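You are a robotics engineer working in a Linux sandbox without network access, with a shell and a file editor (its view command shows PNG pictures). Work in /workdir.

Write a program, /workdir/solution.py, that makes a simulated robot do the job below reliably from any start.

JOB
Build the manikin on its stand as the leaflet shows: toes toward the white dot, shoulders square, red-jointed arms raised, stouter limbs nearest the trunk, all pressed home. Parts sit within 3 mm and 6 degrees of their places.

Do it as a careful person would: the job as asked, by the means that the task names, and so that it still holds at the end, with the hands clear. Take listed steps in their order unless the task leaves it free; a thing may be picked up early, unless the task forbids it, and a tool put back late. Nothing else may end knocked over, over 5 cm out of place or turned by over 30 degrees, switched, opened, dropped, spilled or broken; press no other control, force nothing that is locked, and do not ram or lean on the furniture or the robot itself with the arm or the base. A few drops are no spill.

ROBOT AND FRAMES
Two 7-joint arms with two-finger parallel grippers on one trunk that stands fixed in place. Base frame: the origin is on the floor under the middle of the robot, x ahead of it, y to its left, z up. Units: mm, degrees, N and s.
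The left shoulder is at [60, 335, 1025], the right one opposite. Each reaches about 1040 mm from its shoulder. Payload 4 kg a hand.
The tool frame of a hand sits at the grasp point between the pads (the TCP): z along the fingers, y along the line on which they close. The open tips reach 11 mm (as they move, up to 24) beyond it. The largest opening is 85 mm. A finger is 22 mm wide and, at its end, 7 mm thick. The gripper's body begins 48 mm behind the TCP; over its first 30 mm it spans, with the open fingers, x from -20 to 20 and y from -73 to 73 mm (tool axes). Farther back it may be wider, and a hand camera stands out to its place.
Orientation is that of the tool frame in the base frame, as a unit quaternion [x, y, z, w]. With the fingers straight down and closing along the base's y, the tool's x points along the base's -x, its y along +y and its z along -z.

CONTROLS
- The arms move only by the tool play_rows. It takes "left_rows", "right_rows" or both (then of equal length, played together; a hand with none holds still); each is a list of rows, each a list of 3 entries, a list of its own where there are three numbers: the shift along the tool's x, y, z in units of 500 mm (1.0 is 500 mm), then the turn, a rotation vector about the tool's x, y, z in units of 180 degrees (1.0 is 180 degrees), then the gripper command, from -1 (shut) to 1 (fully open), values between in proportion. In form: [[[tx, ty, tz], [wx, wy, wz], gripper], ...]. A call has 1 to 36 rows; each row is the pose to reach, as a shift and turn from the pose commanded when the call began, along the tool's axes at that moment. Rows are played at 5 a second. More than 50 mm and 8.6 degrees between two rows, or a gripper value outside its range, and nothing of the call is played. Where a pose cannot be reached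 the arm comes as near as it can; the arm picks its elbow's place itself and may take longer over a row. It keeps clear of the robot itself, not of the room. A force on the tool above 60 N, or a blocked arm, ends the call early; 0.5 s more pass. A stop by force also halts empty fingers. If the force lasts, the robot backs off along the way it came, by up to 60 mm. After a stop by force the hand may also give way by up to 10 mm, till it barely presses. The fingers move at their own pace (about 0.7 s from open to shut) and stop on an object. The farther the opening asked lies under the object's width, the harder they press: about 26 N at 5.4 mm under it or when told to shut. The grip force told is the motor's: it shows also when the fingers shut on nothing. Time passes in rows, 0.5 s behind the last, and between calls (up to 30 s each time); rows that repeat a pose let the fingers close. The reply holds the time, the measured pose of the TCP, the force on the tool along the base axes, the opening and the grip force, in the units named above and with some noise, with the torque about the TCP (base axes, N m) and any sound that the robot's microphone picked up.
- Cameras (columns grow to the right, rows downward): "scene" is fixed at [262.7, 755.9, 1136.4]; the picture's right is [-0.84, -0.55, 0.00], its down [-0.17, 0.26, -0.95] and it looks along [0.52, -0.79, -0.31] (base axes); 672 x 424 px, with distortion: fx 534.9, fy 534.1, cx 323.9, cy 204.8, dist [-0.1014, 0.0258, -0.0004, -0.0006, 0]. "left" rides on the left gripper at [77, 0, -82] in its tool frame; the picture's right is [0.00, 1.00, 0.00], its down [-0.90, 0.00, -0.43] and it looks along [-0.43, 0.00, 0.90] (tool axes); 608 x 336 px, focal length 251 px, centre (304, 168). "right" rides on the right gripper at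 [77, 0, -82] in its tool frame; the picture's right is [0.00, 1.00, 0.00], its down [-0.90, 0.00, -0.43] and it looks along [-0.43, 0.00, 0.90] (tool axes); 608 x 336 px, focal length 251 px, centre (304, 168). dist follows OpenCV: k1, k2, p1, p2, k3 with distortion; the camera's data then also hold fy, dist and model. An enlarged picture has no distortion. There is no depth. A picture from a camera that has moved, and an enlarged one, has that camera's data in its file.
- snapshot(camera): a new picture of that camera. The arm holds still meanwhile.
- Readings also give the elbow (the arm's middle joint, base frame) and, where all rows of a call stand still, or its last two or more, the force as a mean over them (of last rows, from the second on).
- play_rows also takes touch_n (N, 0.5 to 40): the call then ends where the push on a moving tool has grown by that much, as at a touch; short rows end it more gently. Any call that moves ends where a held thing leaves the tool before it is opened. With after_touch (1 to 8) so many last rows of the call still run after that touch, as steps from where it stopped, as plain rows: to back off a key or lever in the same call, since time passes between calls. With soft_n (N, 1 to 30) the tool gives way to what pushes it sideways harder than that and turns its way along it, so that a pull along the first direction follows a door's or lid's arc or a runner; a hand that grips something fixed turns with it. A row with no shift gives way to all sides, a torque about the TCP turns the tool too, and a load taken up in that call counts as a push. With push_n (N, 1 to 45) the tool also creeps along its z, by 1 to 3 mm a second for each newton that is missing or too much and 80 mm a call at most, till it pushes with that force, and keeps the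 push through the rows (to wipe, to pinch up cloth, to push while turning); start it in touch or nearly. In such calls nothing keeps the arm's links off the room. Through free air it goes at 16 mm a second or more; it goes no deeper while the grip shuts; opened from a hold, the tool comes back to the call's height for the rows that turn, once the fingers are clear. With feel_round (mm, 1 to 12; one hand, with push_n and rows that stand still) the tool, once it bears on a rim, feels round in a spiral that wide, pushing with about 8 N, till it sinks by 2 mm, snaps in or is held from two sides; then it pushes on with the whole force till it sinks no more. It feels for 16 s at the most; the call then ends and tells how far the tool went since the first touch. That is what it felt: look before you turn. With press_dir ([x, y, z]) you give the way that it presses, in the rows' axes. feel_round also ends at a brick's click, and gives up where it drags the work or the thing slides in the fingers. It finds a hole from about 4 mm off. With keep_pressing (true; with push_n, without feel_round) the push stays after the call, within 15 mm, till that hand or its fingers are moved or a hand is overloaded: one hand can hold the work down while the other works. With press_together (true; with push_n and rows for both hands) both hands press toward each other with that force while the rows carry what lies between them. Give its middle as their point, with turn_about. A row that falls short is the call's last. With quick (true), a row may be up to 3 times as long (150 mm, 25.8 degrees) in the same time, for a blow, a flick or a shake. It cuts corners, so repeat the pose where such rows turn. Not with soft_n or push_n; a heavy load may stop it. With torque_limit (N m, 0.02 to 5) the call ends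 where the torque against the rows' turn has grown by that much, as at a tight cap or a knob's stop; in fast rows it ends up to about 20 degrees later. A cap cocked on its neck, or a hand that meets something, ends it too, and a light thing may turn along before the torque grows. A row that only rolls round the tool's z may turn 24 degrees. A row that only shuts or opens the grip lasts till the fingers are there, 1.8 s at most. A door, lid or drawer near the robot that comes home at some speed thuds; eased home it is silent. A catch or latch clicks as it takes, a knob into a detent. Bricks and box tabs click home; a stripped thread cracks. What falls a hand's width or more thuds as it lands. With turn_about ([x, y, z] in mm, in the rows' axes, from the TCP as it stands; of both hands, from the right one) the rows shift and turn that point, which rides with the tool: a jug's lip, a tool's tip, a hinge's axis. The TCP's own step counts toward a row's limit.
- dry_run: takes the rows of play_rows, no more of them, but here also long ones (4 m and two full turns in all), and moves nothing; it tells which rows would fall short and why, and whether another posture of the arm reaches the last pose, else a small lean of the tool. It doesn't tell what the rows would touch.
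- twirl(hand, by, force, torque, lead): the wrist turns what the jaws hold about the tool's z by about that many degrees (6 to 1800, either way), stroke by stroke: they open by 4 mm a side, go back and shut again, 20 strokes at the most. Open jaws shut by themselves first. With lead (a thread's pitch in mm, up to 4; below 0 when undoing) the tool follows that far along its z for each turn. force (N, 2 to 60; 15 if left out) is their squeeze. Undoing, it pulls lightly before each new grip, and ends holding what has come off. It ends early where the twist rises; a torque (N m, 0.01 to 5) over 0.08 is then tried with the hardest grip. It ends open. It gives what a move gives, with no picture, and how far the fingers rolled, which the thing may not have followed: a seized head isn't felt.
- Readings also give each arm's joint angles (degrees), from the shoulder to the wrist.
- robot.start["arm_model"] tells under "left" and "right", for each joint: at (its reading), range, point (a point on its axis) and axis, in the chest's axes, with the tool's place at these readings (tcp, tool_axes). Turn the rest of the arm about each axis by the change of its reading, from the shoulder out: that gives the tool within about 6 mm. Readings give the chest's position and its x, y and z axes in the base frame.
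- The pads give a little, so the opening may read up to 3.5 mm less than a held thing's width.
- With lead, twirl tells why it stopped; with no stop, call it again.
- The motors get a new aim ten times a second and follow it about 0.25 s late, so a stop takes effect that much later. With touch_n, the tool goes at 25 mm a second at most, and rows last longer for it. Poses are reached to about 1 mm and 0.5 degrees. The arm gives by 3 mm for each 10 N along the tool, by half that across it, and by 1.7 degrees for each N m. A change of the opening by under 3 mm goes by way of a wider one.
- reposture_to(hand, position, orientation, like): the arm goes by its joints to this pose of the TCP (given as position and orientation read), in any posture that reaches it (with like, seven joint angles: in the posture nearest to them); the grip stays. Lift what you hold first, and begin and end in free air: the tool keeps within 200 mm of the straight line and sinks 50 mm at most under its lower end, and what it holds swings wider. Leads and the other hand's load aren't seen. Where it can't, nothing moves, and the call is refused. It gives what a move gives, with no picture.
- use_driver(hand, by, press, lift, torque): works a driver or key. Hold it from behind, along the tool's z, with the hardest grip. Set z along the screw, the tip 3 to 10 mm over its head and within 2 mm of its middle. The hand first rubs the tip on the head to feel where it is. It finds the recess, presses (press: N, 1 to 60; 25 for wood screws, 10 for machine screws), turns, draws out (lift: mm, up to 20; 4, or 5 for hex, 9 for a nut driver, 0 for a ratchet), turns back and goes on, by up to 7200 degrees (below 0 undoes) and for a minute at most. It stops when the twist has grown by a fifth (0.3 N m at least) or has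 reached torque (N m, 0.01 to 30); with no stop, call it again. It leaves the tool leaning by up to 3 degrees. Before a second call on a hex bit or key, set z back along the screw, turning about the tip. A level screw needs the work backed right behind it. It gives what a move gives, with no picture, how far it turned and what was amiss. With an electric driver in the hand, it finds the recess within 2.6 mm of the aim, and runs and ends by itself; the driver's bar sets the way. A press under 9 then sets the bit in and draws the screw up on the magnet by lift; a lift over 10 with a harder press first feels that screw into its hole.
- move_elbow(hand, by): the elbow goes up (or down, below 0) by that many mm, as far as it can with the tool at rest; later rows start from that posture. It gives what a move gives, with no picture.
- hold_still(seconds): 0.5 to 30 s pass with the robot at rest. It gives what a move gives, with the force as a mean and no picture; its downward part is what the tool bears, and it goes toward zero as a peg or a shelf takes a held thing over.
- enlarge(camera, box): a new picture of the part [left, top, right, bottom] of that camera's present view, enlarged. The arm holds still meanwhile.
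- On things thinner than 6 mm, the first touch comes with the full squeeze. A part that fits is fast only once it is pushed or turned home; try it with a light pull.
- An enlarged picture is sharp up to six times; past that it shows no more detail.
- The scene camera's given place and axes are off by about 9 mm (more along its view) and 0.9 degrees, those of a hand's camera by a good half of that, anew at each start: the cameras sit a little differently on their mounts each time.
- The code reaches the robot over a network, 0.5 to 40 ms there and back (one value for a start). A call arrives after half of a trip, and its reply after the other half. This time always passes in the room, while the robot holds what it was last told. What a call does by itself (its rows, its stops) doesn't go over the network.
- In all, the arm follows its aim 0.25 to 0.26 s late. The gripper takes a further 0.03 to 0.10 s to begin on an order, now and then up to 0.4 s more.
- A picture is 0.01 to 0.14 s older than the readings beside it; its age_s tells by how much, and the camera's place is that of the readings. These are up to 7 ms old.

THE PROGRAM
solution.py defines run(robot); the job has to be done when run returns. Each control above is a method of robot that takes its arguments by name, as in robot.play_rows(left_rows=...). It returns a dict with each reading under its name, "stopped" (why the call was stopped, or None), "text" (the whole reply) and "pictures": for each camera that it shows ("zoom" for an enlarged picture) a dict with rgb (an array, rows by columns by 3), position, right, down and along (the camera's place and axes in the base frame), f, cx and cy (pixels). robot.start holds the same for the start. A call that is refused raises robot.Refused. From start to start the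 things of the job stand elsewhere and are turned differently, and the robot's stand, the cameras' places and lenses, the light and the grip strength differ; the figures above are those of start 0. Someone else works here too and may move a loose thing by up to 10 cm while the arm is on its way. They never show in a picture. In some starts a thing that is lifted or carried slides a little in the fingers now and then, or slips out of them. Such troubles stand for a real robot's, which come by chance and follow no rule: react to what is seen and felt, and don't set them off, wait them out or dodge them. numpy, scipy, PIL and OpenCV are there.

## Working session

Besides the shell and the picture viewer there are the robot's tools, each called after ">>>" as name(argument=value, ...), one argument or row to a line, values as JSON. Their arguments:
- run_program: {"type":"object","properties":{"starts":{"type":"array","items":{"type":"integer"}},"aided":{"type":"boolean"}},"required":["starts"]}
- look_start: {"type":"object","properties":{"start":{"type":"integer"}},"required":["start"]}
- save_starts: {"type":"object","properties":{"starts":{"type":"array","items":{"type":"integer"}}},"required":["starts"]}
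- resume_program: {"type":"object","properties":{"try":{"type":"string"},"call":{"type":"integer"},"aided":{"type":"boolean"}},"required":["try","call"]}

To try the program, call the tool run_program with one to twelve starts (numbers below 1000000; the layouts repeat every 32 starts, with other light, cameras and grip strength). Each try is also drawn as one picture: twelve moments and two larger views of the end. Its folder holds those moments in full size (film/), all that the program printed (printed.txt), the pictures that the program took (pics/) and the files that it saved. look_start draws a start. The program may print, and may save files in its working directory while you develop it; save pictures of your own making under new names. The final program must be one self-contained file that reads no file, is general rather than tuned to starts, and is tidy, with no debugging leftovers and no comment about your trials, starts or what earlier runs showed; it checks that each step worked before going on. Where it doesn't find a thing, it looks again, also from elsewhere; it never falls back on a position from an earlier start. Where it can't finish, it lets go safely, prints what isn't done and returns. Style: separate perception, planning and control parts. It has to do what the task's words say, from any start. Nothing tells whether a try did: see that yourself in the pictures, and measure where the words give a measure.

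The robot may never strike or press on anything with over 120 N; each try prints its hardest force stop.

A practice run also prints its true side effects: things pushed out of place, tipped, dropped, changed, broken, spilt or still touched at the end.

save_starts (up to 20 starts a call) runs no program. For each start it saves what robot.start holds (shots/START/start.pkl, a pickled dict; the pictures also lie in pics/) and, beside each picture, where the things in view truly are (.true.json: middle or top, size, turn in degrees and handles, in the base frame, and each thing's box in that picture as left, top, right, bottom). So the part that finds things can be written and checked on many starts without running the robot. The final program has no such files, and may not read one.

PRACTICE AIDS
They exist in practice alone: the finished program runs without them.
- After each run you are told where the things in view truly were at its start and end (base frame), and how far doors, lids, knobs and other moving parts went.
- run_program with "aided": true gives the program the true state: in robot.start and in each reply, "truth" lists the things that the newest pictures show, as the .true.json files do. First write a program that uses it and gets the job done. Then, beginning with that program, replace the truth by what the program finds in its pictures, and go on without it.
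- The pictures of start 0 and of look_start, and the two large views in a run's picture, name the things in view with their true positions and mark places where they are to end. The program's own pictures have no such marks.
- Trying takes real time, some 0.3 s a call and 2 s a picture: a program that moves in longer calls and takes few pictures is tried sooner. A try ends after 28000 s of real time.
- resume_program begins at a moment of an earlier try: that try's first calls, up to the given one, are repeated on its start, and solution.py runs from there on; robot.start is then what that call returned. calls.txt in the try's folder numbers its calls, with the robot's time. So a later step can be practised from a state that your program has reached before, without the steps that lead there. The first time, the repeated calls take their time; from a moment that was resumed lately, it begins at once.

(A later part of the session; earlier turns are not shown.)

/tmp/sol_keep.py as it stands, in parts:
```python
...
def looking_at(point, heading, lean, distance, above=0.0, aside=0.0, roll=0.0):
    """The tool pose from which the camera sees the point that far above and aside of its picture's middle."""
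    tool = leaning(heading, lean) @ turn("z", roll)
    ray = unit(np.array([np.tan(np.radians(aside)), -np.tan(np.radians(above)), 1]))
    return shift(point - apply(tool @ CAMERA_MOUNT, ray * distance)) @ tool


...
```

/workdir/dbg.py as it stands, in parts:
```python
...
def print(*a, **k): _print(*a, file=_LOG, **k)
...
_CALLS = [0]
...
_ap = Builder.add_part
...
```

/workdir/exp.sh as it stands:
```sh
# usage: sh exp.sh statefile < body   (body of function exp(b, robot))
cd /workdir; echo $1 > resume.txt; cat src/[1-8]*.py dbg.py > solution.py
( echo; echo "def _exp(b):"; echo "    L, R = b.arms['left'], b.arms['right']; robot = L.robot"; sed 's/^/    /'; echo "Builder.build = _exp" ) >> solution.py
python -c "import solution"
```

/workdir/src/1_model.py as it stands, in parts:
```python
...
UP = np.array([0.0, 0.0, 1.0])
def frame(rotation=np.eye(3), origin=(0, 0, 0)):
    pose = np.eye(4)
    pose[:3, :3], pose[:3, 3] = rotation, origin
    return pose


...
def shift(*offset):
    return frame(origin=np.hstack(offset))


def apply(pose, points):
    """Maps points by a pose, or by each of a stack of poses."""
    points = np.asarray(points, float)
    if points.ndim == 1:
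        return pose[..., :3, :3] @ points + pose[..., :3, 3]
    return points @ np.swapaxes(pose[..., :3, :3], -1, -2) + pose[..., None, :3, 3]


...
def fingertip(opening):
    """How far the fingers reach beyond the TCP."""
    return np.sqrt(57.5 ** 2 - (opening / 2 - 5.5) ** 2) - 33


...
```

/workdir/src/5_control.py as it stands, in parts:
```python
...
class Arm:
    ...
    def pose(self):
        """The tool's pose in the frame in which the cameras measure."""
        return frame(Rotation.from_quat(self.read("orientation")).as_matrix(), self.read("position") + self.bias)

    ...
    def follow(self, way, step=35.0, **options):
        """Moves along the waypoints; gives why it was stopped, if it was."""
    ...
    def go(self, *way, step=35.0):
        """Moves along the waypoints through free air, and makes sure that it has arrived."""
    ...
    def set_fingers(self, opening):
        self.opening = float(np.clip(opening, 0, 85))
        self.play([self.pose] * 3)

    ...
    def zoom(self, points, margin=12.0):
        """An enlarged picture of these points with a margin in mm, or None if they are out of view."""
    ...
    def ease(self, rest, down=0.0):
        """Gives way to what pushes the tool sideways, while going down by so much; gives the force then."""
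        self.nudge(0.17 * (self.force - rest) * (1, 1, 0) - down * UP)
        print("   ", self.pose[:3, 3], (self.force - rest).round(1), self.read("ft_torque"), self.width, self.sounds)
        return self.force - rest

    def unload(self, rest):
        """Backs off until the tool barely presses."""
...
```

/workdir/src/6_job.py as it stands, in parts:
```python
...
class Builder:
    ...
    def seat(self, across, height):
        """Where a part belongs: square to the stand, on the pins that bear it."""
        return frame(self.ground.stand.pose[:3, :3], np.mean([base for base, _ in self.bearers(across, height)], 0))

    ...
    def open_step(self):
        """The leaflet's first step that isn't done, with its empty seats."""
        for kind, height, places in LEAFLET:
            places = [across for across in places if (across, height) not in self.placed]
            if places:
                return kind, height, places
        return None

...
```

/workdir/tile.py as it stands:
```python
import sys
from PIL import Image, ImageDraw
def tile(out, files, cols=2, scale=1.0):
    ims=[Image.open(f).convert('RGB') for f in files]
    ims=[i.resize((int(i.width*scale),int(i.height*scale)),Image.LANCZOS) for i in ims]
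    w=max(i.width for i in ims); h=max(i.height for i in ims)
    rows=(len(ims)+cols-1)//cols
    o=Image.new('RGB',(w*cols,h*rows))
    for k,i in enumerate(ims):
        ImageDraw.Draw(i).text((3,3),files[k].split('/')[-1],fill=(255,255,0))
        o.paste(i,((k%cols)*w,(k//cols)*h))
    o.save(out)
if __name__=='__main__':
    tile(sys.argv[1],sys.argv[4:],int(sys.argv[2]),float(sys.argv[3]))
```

View /workdir/v/a.png

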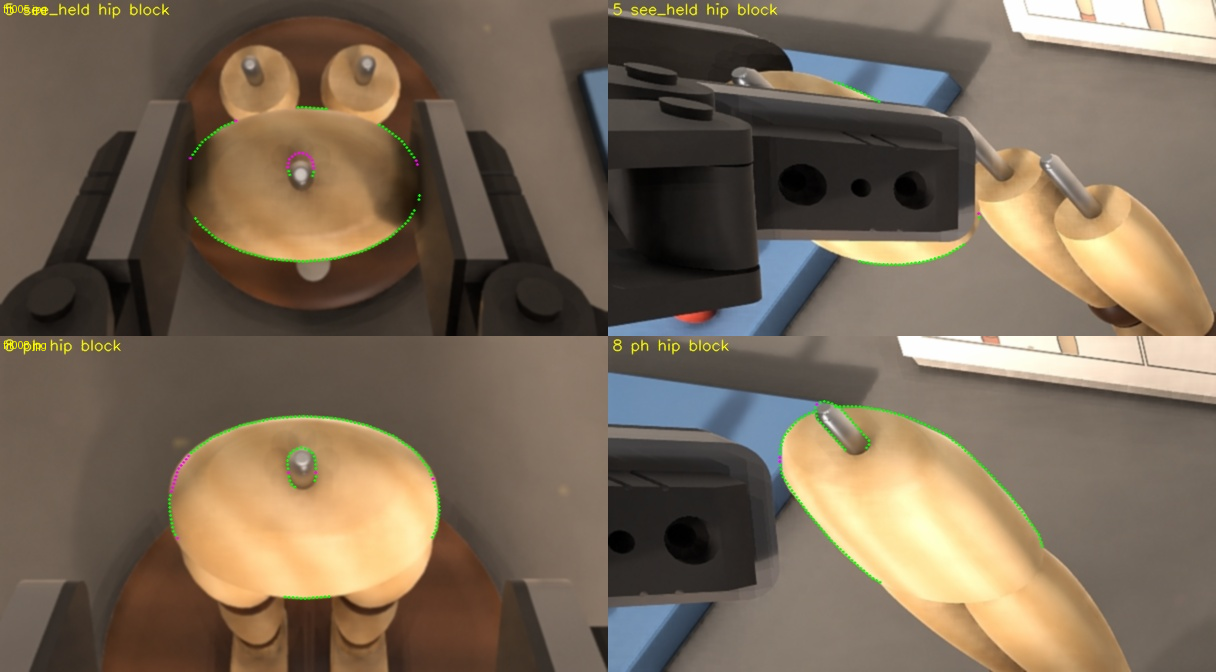

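```bash
cd /workdir && for s in 2 4 5 6 7; do echo "== $s"; grep -v "^  id\|STATE" runs/017_start$s/log.txt | sed -n '/PLAN hip/,$p' | grep -n ">>\|seat\|SETB\|see_held" | cut -c1-60,170-260 | head -20; done; grep -v "^  id\|STATE" runs/017_start5/log.txt | sed -n '/PLAN hip/,$p' | sed -n '10,75p' | grep "^    \[" | cut -c1-100 | awk 'NR%2==1' | head -30
```

```text
== 2
7:  fit43 see_held hip block [ 0.03  0.33  1.24  0.22 -0.02 
10:  seat [734.81 -30.78 884.53] [-0.02  0.   16.15]
26:  fit46 see_held hip block [ 0.03 -0.07  1.02 -0.27  0.14
29:  seat [734.93 -30.8  883.54] [ 0.07  0.13 16.62]
45:  fit49 see_held hip block [ 0.05 -0.05  0.21 -0.31 -0.22
48:  seat [734.96 -30.77 883.29] [-0.28  0.71 16.37]
63:SETBACK the hip block does not snap in
== 4
7:  fit41 see_held hip block [-0.26  0.64 -0.28 -0.12 -2.91 
10:  seat [746.76 -55.81 886.44] [-0.24 -0.73 17.02]
11:   >> left 334.7 follow stopped in row 6 (left hand): theng as the tool got ["stopped in row 6 (left hand): the force on the tool changed by as much
19:  fit44 see_held hip block [ 0.02 -0.08 -0.06  0.02  0.42
22:  seat [746.99 -55.75 886.47] [-0.8  -1.62 15.05]
23:   >> left 355.1 follow stopped in row 4 (left hand): theng as the tool got ["stopped in row 4 (left hand): the force on the tool changed by as much
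29:  fit47 see_held hip block [ 0.01 -0.08  0.5   0.    1.81
32:  seat [747.56 -55.85 886.2 ] [ 0.   -0.08 16.94]
51:SETBACK the hip block does not snap in
== 5
7:  fit46 see_held hip block [ 0.11 -0.09  1.52 -0.01 -0.08 
10:  seat [750.22  -4.93 884.05] [-0.21 -0.24 16.42]
28:  fit49 see_held hip block [ 0.04 -0.01  1.77 -0.11 -0.11
31:  seat [750.37  -4.95 882.13] [-0.2   0.19 16.42]
49:  fit52 see_held hip block [ 0.1  -0.07  0.84 -0.33 -0.82
52:  seat [750.    -3.92 881.06] [ 0.14  0.88 16.4 ]
53:   >> left 440.4 follow stopped in row 14 (left hand): thong as the tool got ["stopped in row 14 (left hand): the force on the tool changed by as mu
72:SETBACK the hip block does not snap in
73:   >> left 474.6 follow None ['heard: pop, pop, pop, pop,
== 6
7:  fit42 see_held hip block [-0.43 -0.29  1.09 -0.2  -0.06 
10:  seat [751.45  30.37 885.63] [ 0.43  0.09 16.96]
11:   >> left 334.8 follow stopped in row 14 (left hand): thong as the tool got ["stopped in row 14 (left hand): the force on the tool changed by as mu
29:  fit45 see_held hip block [ 0.13 -0.04  3.4  -0.26 -0.23
32:  seat [751.49  30.63 882.19] [ 0.77 -0.   15.41]
48:  fit48 see_held hip block [-0.01  0.08  1.96  0.19 -0.43
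50:SETBACK the figure is not where it was
51:   >> right 403.2 follow None ['heard: pop, pop, pop']
54:   >> left 426.8 follow None ['heard: thud']
== 7
7:  fit45 see_held hip block [-0.53 -0.34 -0.1   0.45 -0.12 
8:  fit46 see_held hip block [-0.53 -0.44 -0.18  0.47 -0.11 
11:  seat [750.31  18.63 887.07] [-0.15  0.84 16.58]
25:  fit49 see_held hip block [-1.94 -0.22  4.91  0.34  1.12
26:  fit50 see_held hip block [-1.92 -0.12  4.94  0.91  1.9 
27:SETBACK the hip block is not seen in the fingers
    [750.21  -5.17 885.56] [-0.7  0.   5.1] [-0.01 -0.02 -0.01] 40.8 
    [750.71  -4.97 885.46] [-1.   0.2 10.2] [ 0.04 -0.02 -0.01] 40.8 
    [751.01  -5.27 885.16] [-1.   1.  14.6] [ 0.02 -0.1   0.04] 40.8 
    [751.31  -5.17 884.06] [-1.7  1.  19.4] [ 0.17 -0.08  0.  ] 40.8 
    [751.51  -4.87 883.36] [-2.   1.2 25.5] [ 0.32 -0.1   0.01] 40.8 
    [750.51  -4.57 883.46] [ 0.1 -0.4 14.9] [ 0.14 -0.1   0.01] 40.8 
    [749.31  -4.07 883.76] [ 1.  -0.8  5.4] [-0.05 -0.11  0.  ] 40.8 
    [748.41  -4.27 883.96] [ 1.  -0.5  2.8] [-0.07 -0.06 -0.02] 40.8 
    [748.81  -4.47 884.16] [ 1.3 -0.4  0.1] [ 0.01 -0.02 -0.02] 40.8 
    [750.37  -5.16 883.86] [-0.9  0.8  7.1] [0.05 0.02 0.  ] 40.8 
    [750.97  -5.06 883.76] [-1.1  0.9 12.9] [ 0.16 -0.01  0.  ] 40.8 
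    [751.07  -5.06 883.66] [-1.3  1.2 18.2] [ 0.14 -0.05  0.05] 40.8 
    [750.97  -4.66 883.16] [-0.9  0.4 23.5] [ 0.2  -0.09  0.03] 40.8 
    [751.47  -4.36 883.16] [-0.6  0.2 22. ] [ 0.17 -0.16 -0.02] 40.8 
    [750.57  -4.06 882.96] [ 0.4 -0.3 11.6] [ 0.   -0.15  0.01] 40.8 
    [749.67  -4.06 883.56] [ 1.3 -0.9  2.8] [-0.02 -0.12  0.02] 40.8 
    [749.47  -4.86 883.56] [ 1.8 -0.5  1. ] [-0.07 -0.07 -0.02] 40.8 
    [750.54  -3.74 884.17] [-0.4  0.3  3.1] [ 0.06 -0.05  0.02] 40.8 
    [750.94  -3.94 884.07] [-1.1  1.1  6. ] [ 0.17  0.02 -0.06] 40.8 
    [751.04  -3.64 883.07] [-1.5  0.7 11. ] [ 0.22  0.02 -0.01] 40.8 
    [751.04  -3.74 882.87] [-2.2  1.7 17.2] [0.28 0.05 0.01] 40.8 
    [751.04  -3.44 882.77] [-2.4  1.1 22.4] [0.29 0.06 0.02] 40.8 
    [750.84  -2.94 881.27] [-0.8  0.9 20.4] [ 0.21 -0.13 -0.05] 40.8 
    [749.64  -3.24 881.37] [0.7 0.2 8.6] [ 0.07 -0.13 -0.02] 40.8 
    [748.84  -2.84 881.47] [ 1.4 -0.5  2.5] [-0.05 -0.12 -0.03] 40.8 
    [748.84  -2.94 881.57] [ 1.5 -0.6  1.1] [-0.08 -0.08 -0.02] 40.8 
```

```bash
cd /workdir && grep -v "^  id\|STATE" runs/017_start6/log.txt | sed -n '/PLAN hip/,$p' | sed -n '40,56p' | cut -c1-140; ls runs/017_start6/film; python tile.py v/a.png 1 1 runs/017_start6/fit045.jpg runs/017_start6/fit048.jpg runs/017_start6/fit049.jpg
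```

```text
    [752.56  30.63 882.79] [-1.5  1.  23.2] [ 0.21 -0.05  0.07] 40.7 
    [752.76  30.73 881.29] [-1.2  1.4 24.8] [ 0.25 -0.14  0.07] 40.7 
    [752.56  31.03 881.29] [-0.7  0.3 19. ] [ 0.14 -0.17  0.  ] 40.7 
    [752.26  31.23 881.19] [ 0.   0.3 13.7] [ 0.13 -0.14  0.03] 40.7 
    [751.46  31.23 881.59] [1.1 0.1 8.8] [ 0.01 -0.18  0.02] 40.7 
    [751.16  31.23 881.69] [ 1.3 -0.5  4. ] [-0.09 -0.13  0.02] 40.7 
    [750.96  31.13 881.69] [ 1.2 -0.4  3.2] [-0.04 -0.12  0.02] 40.7 
    [751.36  30.93 881.69] [ 1.  -0.2  1. ] [-0.05 -0.04  0.02] 40.7 
  fit48 see_held hip block [-0.01  0.08  1.96  0.19 -0.43 -0.23] [0.9] at [734.62  27.21 882.56] tilt 0.8
  fit49 see_bearers thigh [-0.75  0.57 -0.02 -0.   -0.01  0.  ] [0.03 0.09] at [761.48  21.18 815.04] tilt 0.2
SETBACK the figure is not where it was
   >> right 403.2 follow None ['heard: pop, pop, pop']
  fit50 find_figure figure [-0.1  -0.63  0.    0.    0.   -2.45] [0.19 0.23] at [759.5   31.68 757.88] tilt 0.1
  fit51 find_figure figure [ 0.04 -0.18 -0.    0.    0.    0.3 ] [0.85 0.85] at [739.21  29.48 757.88] tilt 0.0
   >> left 426.8 follow None ['heard: thud']
REAL 643 CPU 83
00_0s.png
01_36s.png
02_55s.png
03_84s.png
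04_109s.png
05_131s.png
06_166s.png
07_195s.png
08_245s.png
09_306s.png
10_358s.png
11_430s.png
```

View /workdir/v/a.png

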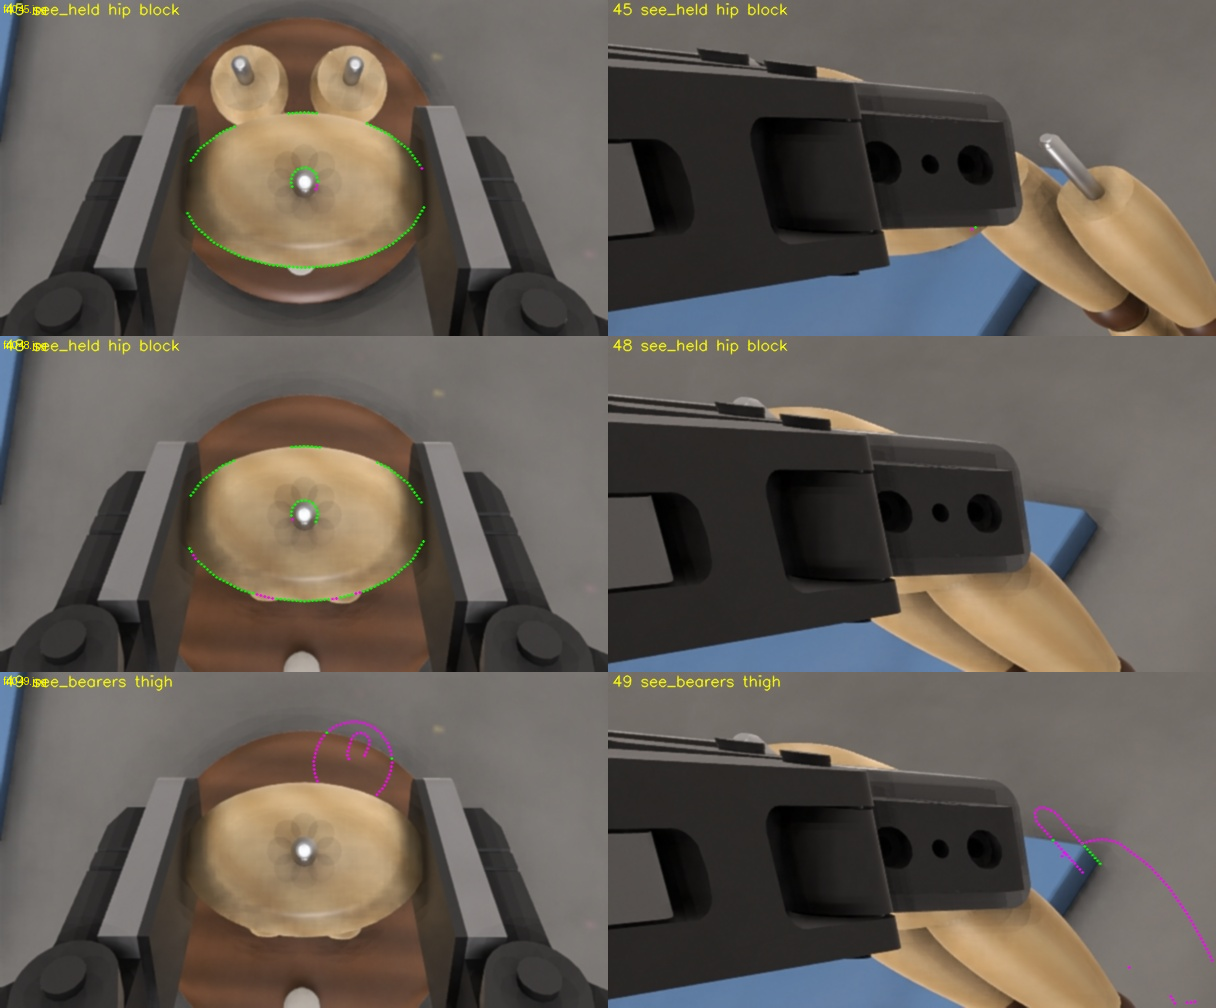

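```bash
cd /workdir && cat > /tmp/e1.txt <<'E'
def ph(arm, seat):
    z = arm.force; arm.sounds = ''
    arm.follow([shift(-0.5 * UP) @ seat], step=1.5, touch_n=4)
    for _ in range(14):
        if arm.ease(z, 1.5)[2] > 4: break
    arm.unload(z)
    arm.set_fingers(52); arm.held = None
    arm.go(*[arm.pose @ shift(0, 0, -k) for k in (3, 8, 16, 30, 45)])
    c = frame(b.ground.stand.pose[:3, :3], b.seat(0, 103)[:3, 3])
    back = arm.pose
    def look(n):
        arm.go(looking_at(c[:3, 3], 0, 88, 150, 26))
        v = arm.zoom(apply(c, [(-22, 0, 0), (22, 0, 0)]), 6); cv2.imwrite(f'{n}.png', v.rgb.clip(0, 255).astype(np.uint8)[..., ::-1])
        arm.go(back)
    look('a')
    print('CALLS', _CALLS[0])
    def press(x, opening, F):
        arm.set_fingers(opening)
        tool = frame(back[:3, :3], apply(c, (x, 0, 22))) @ shift(9.5, 0, -fingertip(7) + 1)
        arm.go(shift(15 * UP) @ tool, shift(4 * UP) @ tool)
        print('press', x)
        z = arm.force
        for _ in range(24):
            f = arm.ease(z, 4)
            if f[2] > F or arm.sounds: break
        arm.unload(z); arm.go(shift(15 * UP) @ tool)
    for x, o, F in ((0, 7, 45), (10, 0, 25), (-10, 0, 25)):
        press(x, o, F)
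        if arm.sounds: break
    arm.go(back)
    look('b')
    raise SystemError
globals()['press_home'] = ph
try: _ap(b, *b.open_step())
except SystemError: pass
E
sh exp.sh /workdir/runs/017_start3/state0186.pkl < /tmp/e1.txt
```

```text
(no output)
```

>>> resume_program(
  try="017_start3",
  call=186,
)

```text
start 3: the program ran to its end; ended at 334 s after 26 calls; force stops 0; side effects: none; picture: runs/021_start3/film.png
truly, at the start (base frame, mm): manikin stand middle [738.0, -55.0, 753.0], turned -90.0 degrees; manikin hip block middle [760.0, 276.0, 764.0], turned -75.0 degrees; manikin foot middle [689.0, 205.0, 759.0], turned -75.0 degrees; manikin shin middle [783.0, 189.0, 775.0], turned -75.0 degrees; manikin thigh middle [737.0, 363.0, 779.0], turned -75.0 degrees; manikin foot middle [648.0, -203.0, 759.0], turned -82.0 degrees; manikin shin middle [736.0, -200.0, 775.0], turned -82.0 degrees; manikin thigh middle [762.0, -378.0, 779.0], turned -82.0 degrees; manikin waist ball middle [670.0, 304.0, 760.0], turned -75.0 degrees; manikin chest middle [749.0, -289.0, 772.0], turned -82.0 degrees; manikin head middle [677.0, -351.0, 767.0], turned -82.0 degrees; manikin upper arm middle [708.0, 158.0, 771.0], turned -75.0 degrees; manikin forearm middle [657.0, 352.0, 768.0], turned -75.0 degrees; manikin hand middle [683.0, 255.0, 762.0], turned -75.0 degrees; manikin upper arm middle [670.0, -301.0, 771.0], turned -82.0 degrees; manikin forearm middle [684.0, -400.0, 768.0], turned -82.0 degrees
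truly, at the end (base frame, mm): manikin stand middle [739.0, -55.0, 753.0], turned -90.0 degrees; manikin hip block middle [745.0, -55.0, 876.0], turned -90.0 degrees; manikin foot middle [737.0, -42.0, 769.0], turned -91.0 degrees; manikin shin middle [745.0, -42.0, 797.0], turned -139.0 degrees; manikin thigh middle [745.0, -42.0, 846.0], turned -155.0 degrees; manikin foot middle [737.0, -67.0, 769.0], turned -89.0 degrees; manikin shin middle [744.0, -67.0, 797.0], turned -72.0 degrees; manikin thigh middle [744.0, -67.0, 846.0], turned -61.0 degrees; manikin waist ball middle [670.0, 304.0, 760.0], turned -75.0 degrees; manikin chest middle [749.0, -290.0, 772.0], turned -82.0 degrees; manikin head middle [677.0, -351.0, 767.0], turned -82.0 degrees; manikin upper arm middle [709.0, 159.0, 771.0], turned -75.0 degrees; manikin forearm middle [657.0, 352.0, 768.0], turned -75.0 degrees; manikin hand middle [683.0, 255.0, 762.0], turned -75.0 degrees; manikin upper arm middle [670.0, -301.0, 771.0], turned -82.0 degrees; manikin forearm middle [684.0, -400.0, 768.0], turned -81.0 degrees
ution.py", line 924, in go
    raise Setback(f"the {self.name} arm does not reach its pose")
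<run_path>.Setback: the left arm does not reach its pose
```

```bash
cd /workdir; cat runs/021_start3/log.txt | cut -c1-160 | tail -n +14 | awk 'NR%2==1 || !/^    \[/'; python tile.py v/a.png 2 1 runs/021_start3/[ab].png
```

```text
Traceback (most recent call last):
  File "solution.py", line 1371, in run
    b.build()
    ~~~~~~~^^
  File "solution.py", line 1411, in _exp
    try: _ap(b, *b.open_step())
         ~~~^^^^^^^^^^^^^^^^^^^
  File "solution.py", line 1241, in add_part
    self.mount(arm, move, places[index], height)
    ~~~~~~~~~~^^^^^^^^^^^^^^^^^^^^^^^^^^^^^^^^^^
  File "solution.py", line 1208, in mount
    if press_home(arm, tool):
       ~~~~~~~~~~^^^^^^^^^^^
  File "solution.py", line 1392, in ph
    look('a')
    ~~~~^^^^^
  File "solution.py", line 1389, in look
    arm.go(looking_at(c[:3, 3], 0, 88, 150, 26))
    ~~~~~~^^^^^^^^^^^^^^^^^^^^^^^^^^^^^^^^^^^^^^
  File "solution.py", line 924, in go
    raise Setback(f"the {self.name} arm does not reach its pose")
<run_path>.Setback: the left arm does not reach its pose

REAL 74 CPU 4Traceback (most recent call last):
  File "/workdir/tile.py", line 14, in <module>
    tile(sys.argv[1],sys.argv[4:],int(sys.argv[2]),float(sys.argv[3]))
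    ~~~~^^^^^^^^^^^^^^^^^^^^^^^^^^^^^^^^^^^^^^^^^^^^^^^^^^^^^^^^^^^^^^
  File "/workdir/tile.py", line 4, in tile
    ims=[Image.open(f).convert('RGB') for f in files]
         ~~~~~~~~~~^^^
    fp = builtins.open(filename, "rb")
FileNotFoundError: [Errno 2] No such file or directory: 'runs/021_start3/[ab].png'
```

View /workdir/v/a.png

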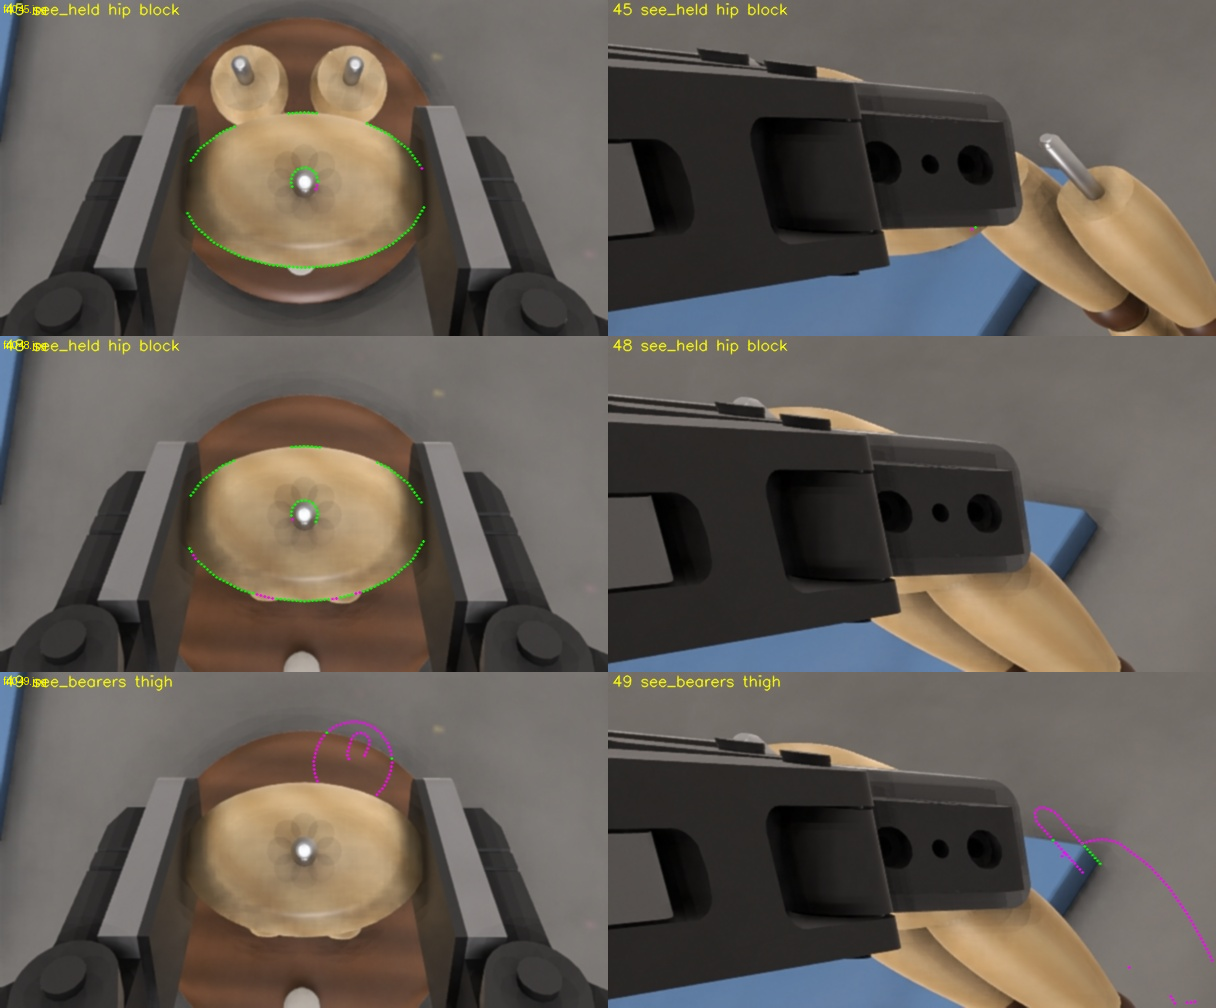

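```bash
cd /workdir && ls && wc -l src/*.py dbg.py && cat src/1_model.py
```

```text
base.py
cal.pkl
cal0.py
cal1.py
dbg.py
dev.py
exp.sh
fitmodel.py
geo.py
log.txt
mk.sh
pics
reach.py
rect.py
rect2.py
resume.txt
runs
shots
solution.py
src
start0
t1.py
t2.py
t3.py
t4.py
t5.py
t6.py
tile.py
v
  276 src/1_model.py
  195 src/2_perception.py
  139 src/3_finding.py
  245 src/4_planning.py
  156 src/5_control.py
  257 src/6_job.py
  106 dbg.py
 1374 total
"""Builds the drawing manikin on its stand, in the order of its leaflet.

Model:       the shapes of the parts and of the gripper.
Perception:  finds the parts and fits their outlines to the hand cameras' pictures.
Planning:    chooses hand, grasp and route by reach and clearance.
Control:     moves the arms, grips, and presses parts home by feel.
Job:         ties these together and checks each step.

Lengths are in mm, angles in degrees, forces in N.  A pose is a 4 x 4 matrix.
"""
import itertools
from dataclasses import dataclass, field
from functools import cached_property

import cv2
import numpy as np
from scipy.optimize import least_squares
from scipy.spatial import ConvexHull
from scipy.spatial.transform import Rotation

# ======================================================================== geometry

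UP = np.array([0.0, 0.0, 1.0])


def frame(rotation=np.eye(3), origin=(0, 0, 0)):
    pose = np.eye(4)
    pose[:3, :3], pose[:3, 3] = rotation, origin
    return pose


def turn(axes, angles):
    return frame(Rotation.from_euler(axes, angles, degrees=True).as_matrix())


def shift(*offset):
    return frame(origin=np.hstack(offset))


def apply(pose, points):
    """Maps points by a pose, or by each of a stack of poses."""
    points = np.asarray(points, float)
    if points.ndim == 1:
        return pose[..., :3, :3] @ points + pose[..., :3, 3]
    return points @ np.swapaxes(pose[..., :3, :3], -1, -2) + pose[..., None, :3, 3]


def inverse(pose):
    return np.linalg.inv(pose)


def pose_of(step):
    """The pose(s) for a shift and a rotation vector, six numbers each."""
    step = np.asarray(step, float)
    pose = np.zeros(step.shape[:-1] + (4, 4))
    pose[..., :3, :3] = Rotation.from_rotvec(step[..., 3:], degrees=True).as_matrix()
    pose[..., :3, 3], pose[..., 3, 3] = step[..., :3], 1
    return pose


def step_of(pose):
    return np.r_[pose[:3, 3], Rotation.from_matrix(pose[:3, :3]).as_rotvec(degrees=True)]


def unit(vector):
    return vector / np.linalg.norm(vector, axis=-1, keepdims=True)


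def angle_between(a, b):
    return np.degrees(np.arccos(np.clip((unit(a) * unit(b)).sum(-1), -1, 1)))


def bearing(vector):
    return np.degrees(np.arctan2(vector[..., 1], vector[..., 0]))


def wrapped(angle, period=360):
    return (angle + period / 2) % period - period / 2


def leaning(heading, lean):
    """Tool orientation with level jaws and the camera on top, leaning forward from straight down."""
    return turn("ZY", [heading, -lean]) @ np.diag([1.0, -1, -1, 1])


# =========================================================================== model

STAND_HEIGHT, STAND_RADIUS, MAT_HEIGHT = 18.0, 55.0, 9.0
CAMERA_MOUNT = shift(77, 0, -82) @ turn("xyz", [-25.5, 0, 90])


class Piece:
    """A convex solid of one material."""

    def __init__(self, material, points):
        self.material, self.points = material, np.asarray(points, float)
        self.faces = np.unique(ConvexHull(self.points).equations.round(5), axis=0)
        self.centre = (self.points.min(0) + self.points.max(0)) / 2
        self.radius = np.linalg.norm(self.points - self.centre, axis=1).max()

    @cached_property
    def skin(self):
        """Points all over the surface, about 1.5 mm apart on a small piece."""
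        spacing = max(1.5, self.radius / 14)
        corners = self.points[ConvexHull(self.points).simplices]
        shares = np.array([(a, b, 8 - a - b) for a in range(9) for b in range(9 - a)]) / 8
        points = (shares @ corners).reshape(-1, 3)
        return points[np.unique((points / spacing).round(), axis=0, return_index=True)[1]]

    def crossing(self, origin, ends):
        """Where the rays from origin (at 0) through the ends (at 1) enter and leave the solid."""
        gap = -(self.faces[:, :3] @ origin + self.faces[:, 3])
        rate = (ends - origin) @ self.faces[:, :3].T
        at = gap / np.where(abs(rate) < 1e-9, 1e-9, rate)
        return np.where(rate < 0, at, -np.inf).max(1), np.where(rate >= 0, at, np.inf).min(1)


def lathe(material, profile, squash=1.0, at=(0, 0), sides=24):
    """A turned piece from (height, radius) pairs, squashed front to back."""
    angles = np.arange(sides) * 2 * np.pi / sides
    ring = np.c_[np.cos(angles), squash * np.sin(angles)]
    return Piece(material, np.concatenate([np.c_[at + r * ring, np.full(sides, z)] for z, r in profile]))


def ball(material, radius, centre, top=None):
    heights = np.linspace(0, top or centre + 0.8 * radius, 7)
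    return lathe(material, [(z, np.sqrt(radius ** 2 - (z - centre) ** 2)) for z in heights])


def pin(base, length=8, at=(0, 0)):
    return lathe("steel", [(base, 2), (base + length - 1.6, 2), (base + length, 1.1)], at=at, sides=12)


def sole():
    points = []
    for z, bevel in ((0, 0), (8.4, 0), (9.2, 0.8)):
        for half, end, corner, way in ((6.6, 8.2, 3.4, 1), (7.3, -22.8, 6.0, -1)):
            for side, angle in itertools.product((1, -1), np.linspace(0, np.pi / 2, 5)):
                points.append([side * (half - corner + (corner - bevel) * np.cos(angle)),
                               end + way * ((corner - bevel) * np.sin(angle) - corner), z])
    return Piece("wood", points)


def block(low, high):
    return Piece("black", list(itertools.product(*zip(low, high))))


class Kind:
    """A sort of part.  Its frame lies at the socket, z up along the pin, the front toward -y.

    period is the turn about z after which it looks the same, 0 for a round part."""

    def __init__(self, name, period, *pieces):
        self.name, self.period, self.pieces = name, period, pieces
        self.points = np.concatenate([piece.points for piece in pieces])
        self.solid = np.concatenate([piece.points for piece in pieces if piece.material != "steel"])
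        self.centre = (self.solid.min(0) + self.solid.max(0)) / 2
        self.height = self.solid[:, 2].max()
        self.radius = np.linalg.norm(self.points - self.centre, axis=1).max()
        self.pins = [np.r_[piece.centre[:2], piece.points[:, 2].min()] for piece in pieces if piece.material == "steel"]

    @cached_property
    def skin(self):
        return np.concatenate([piece.skin for piece in self.pieces])

    @cached_property
    def rests(self):
        """The orientations in which it lies still on a level surface, upright first."""
        turned = [piece for piece in self.pieces if piece.material != "steel"]
        weight = np.average([piece.centre for piece in turned], 0, [ConvexHull(piece.points).volume for piece in turned])

        rests = [np.eye(4)]
        for axis in "xy" if self.period == 360 else "x":
            heights = np.array([-apply(turn(axis, a), self.points - weight)[:, 2].min() for a in range(360)])
            for angle in range(20, 341 if self.period == 360 else 181):
                around = np.roll(heights, 20 - angle)[:41] - heights[angle]
                sideways = axis == "x" or abs(wrapped(angle - 90, 180)) < 10
                if sideways and around.argmin() == 20 and min(around[:20].max(), around[21:].max()) > 0.1:
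                    rests.append(turn(axis, angle))
        return rests

    def set_down(self, orientation, spot):
        """Its pose when it rests in that orientation with its middle above the spot."""
        middle = apply(orientation, self.centre)
        return shift(spot - np.r_[middle[:2], apply(orientation, self.points)[:, 2].min()]) @ orientation


STAND = Kind("stand", 360,
             lathe("brown", [(-12.1, 55), (-4.6, 54.9), (-2.3, 52.9), (0, 50)], at=(0, -6), sides=48),
             lathe("white", [(0.4, 6), (0.85, 6)], at=(0, -45)), pin(0, at=(12.5, 0)), pin(0, at=(-12.5, 0)))
FOOT = Kind("foot", 360, sole(), lathe("wood", [(9.2, 5.9), (13, 5.2)]), pin(13))
SHIN = Kind("shin", 0, ball("dark", 5.4, 4.1),
            lathe("wood", [(7, 4.9), (16, 6.07), (24, 6.83), (31, 7.2), (38, 6.8), (44, 5.5)]), pin(44))
THIGH = Kind("thigh", 0, ball("dark", 6.8, 5.1),
             lathe("wood", [(8, 5.95), (17, 7.85), (25, 9.14), (33, 9.79), (40, 9.45), (46, 8)]), pin(46, 15))
HIP = Kind("hip block", 180,
           lathe("wood", [(0, 21.57), (6, 21.86), (12, 21.09), (17, 19.92), (20, 17.04), (22, 14.05)], 0.6), pin(22))
WAIST = Kind("waist ball", 0, ball("dark", 11.33, 7.1, 14), pin(14))
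CHEST = Kind("chest", 180,
             lathe("wood", [(0, 14.9), (10, 18), (20, 20.3), (29, 21.7), (36, 19), (39, 4)], 0.62), pin(39),
             *[piece for x in (26.5, -26.5) for piece in (
                 lathe("wood", [(20.8, 2.7), (25, 7.5), (30.8, 7.5), (34, 5.5)], at=(x, 0)), pin(34, at=(x, 0)))])
HEAD = Kind("head", 0, ball("dark", 5.97, 4.6),
            lathe("wood", [(8.6, 5.6), (13.2, 9.07), (21.4, 11.47), (27.4, 11.43), (34, 8.13), (36.4, 3.5)]))
UPPER_ARM = Kind("upper arm", 0, ball("red", 6.25, 4.5),
                 lathe("wood", [(8, 5.67), (14, 6.89), (20, 7.18), (26, 6.73), (32, 5.95), (37, 5.14)]), pin(37))
FOREARM = Kind("forearm", 0, ball("red", 5.3, 3.86),
               lathe("wood", [(7, 4.89), (13, 5.67), (19, 5.54), (25, 4.96), (31, 4.16)]), pin(31))
HAND = Kind("hand", 180, ball("red", 5.09, 3.75),
            lathe("wood", [(9.2, 4.5), (15.2, 6.74), (23, 5.9), (27, 2.14)], 0.63))

# The leaflet's steps: the part, the height of its seat above the stand, and the seats' places across the figure.
LEAFLET = [(FOOT, 0, (12.5, -12.5)), (SHIN, 13, (12.5, -12.5)), (THIGH, 57, (12.5, -12.5)), (HIP, 103, (0,)),
           (WAIST, 125, (0,)), (CHEST, 139, (0,)), (HEAD, 178, (0,)), (UPPER_ARM, 173, (26.5, -26.5)),
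           (FOREARM, 210, (26.5, -26.5)), (HAND, 241, (26.5, -26.5))]
PARTS = [kind for kind, _, _ in LEAFLET]

# Where on each part the pads should bear: front to back, and height.
GRIP_POINTS = {FOOT: [(-1, 7.6), (-6, 9)], SHIN: [(0, 31)], THIGH: [(0, 34)], HIP: [(0, 7.5)], WAIST: [(0, 7.4)],
               CHEST: [(0, 28)], HEAD: [(0, 24.4)], UPPER_ARM: [(0, 19.5)], FOREARM: [(0, 15)], HAND: [(0, 16)]}


@dataclass(eq=False)
class Body:
    kind: Kind
    pose: np.ndarray

    @property
    def centre(self):
        return apply(self.pose, self.kind.centre)

    @property
    def upright(self):
        return angle_between(self.pose[:3, 2], UP) < 8


@dataclass
class Ground:
    """What parts rest on: the table's height, the mats and the stand."""
    table: float
    stand: Body
    mats: list = field(default_factory=list)

    def level(self, points, margin=0.0):
        """The height of the ground under these points, with the raised things grown by the margin."""
        level = np.full(np.shape(points)[:-1], self.table)
        for mat in self.mats:
            on = (abs(apply(inverse(mat.pose), points)[..., :2]) < mat.kind.points[:, :2].max(0) + margin).all(-1)
            level = np.where(on, self.table + MAT_HEIGHT, level)
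        on = np.linalg.norm((points - self.stand.centre)[..., :2], axis=-1) < STAND_RADIUS + margin
        return np.where(on, self.table + STAND_HEIGHT, level)


def fingertip(opening):
    """How far the fingers reach beyond the TCP."""
    return np.sqrt(57.5 ** 2 - (opening / 2 - 5.5) ** 2) - 33


def gripper_boxes(opening):
    """The gripper, its camera and the wrist as boxes (low corner, high corner) in the tool frame."""
    half, tip = opening / 2, fingertip(opening)
    finger = [((-11, half, tip - 37.5), (11, half + 7, tip)),
              ((-7, half, tip - 12), (7, half + 11.5, tip - 6)),
              ((-7, half, tip - 38), (7, half + 13.5, tip - 11)),
              ((-19.5, half, tip - 50), (19.5, half + 32, tip - 36))]
    mirrored = [((x0, -y1, z0), (x1, -y0, z1)) for (x0, y0, z0), (x1, y1, z1) in finger]
    span = min(half + 47, 73)
    return np.array(finger + mirrored + [((-20, -span, -78), (20, span, tip - 50)), ((-38, -45, -170), (38, 45, -78)),
                                         ((-48, -48, -350), (48, 48, -170)), ((38, -22, -125), (102, 22, -70))])


def fingers(pose, opening):
    """The fingers as a body, for what they hide in a picture."""
    return Body(Kind("fingers", 360, *[block(*box) for box in gripper_boxes(opening)[:9]]), pose)
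```

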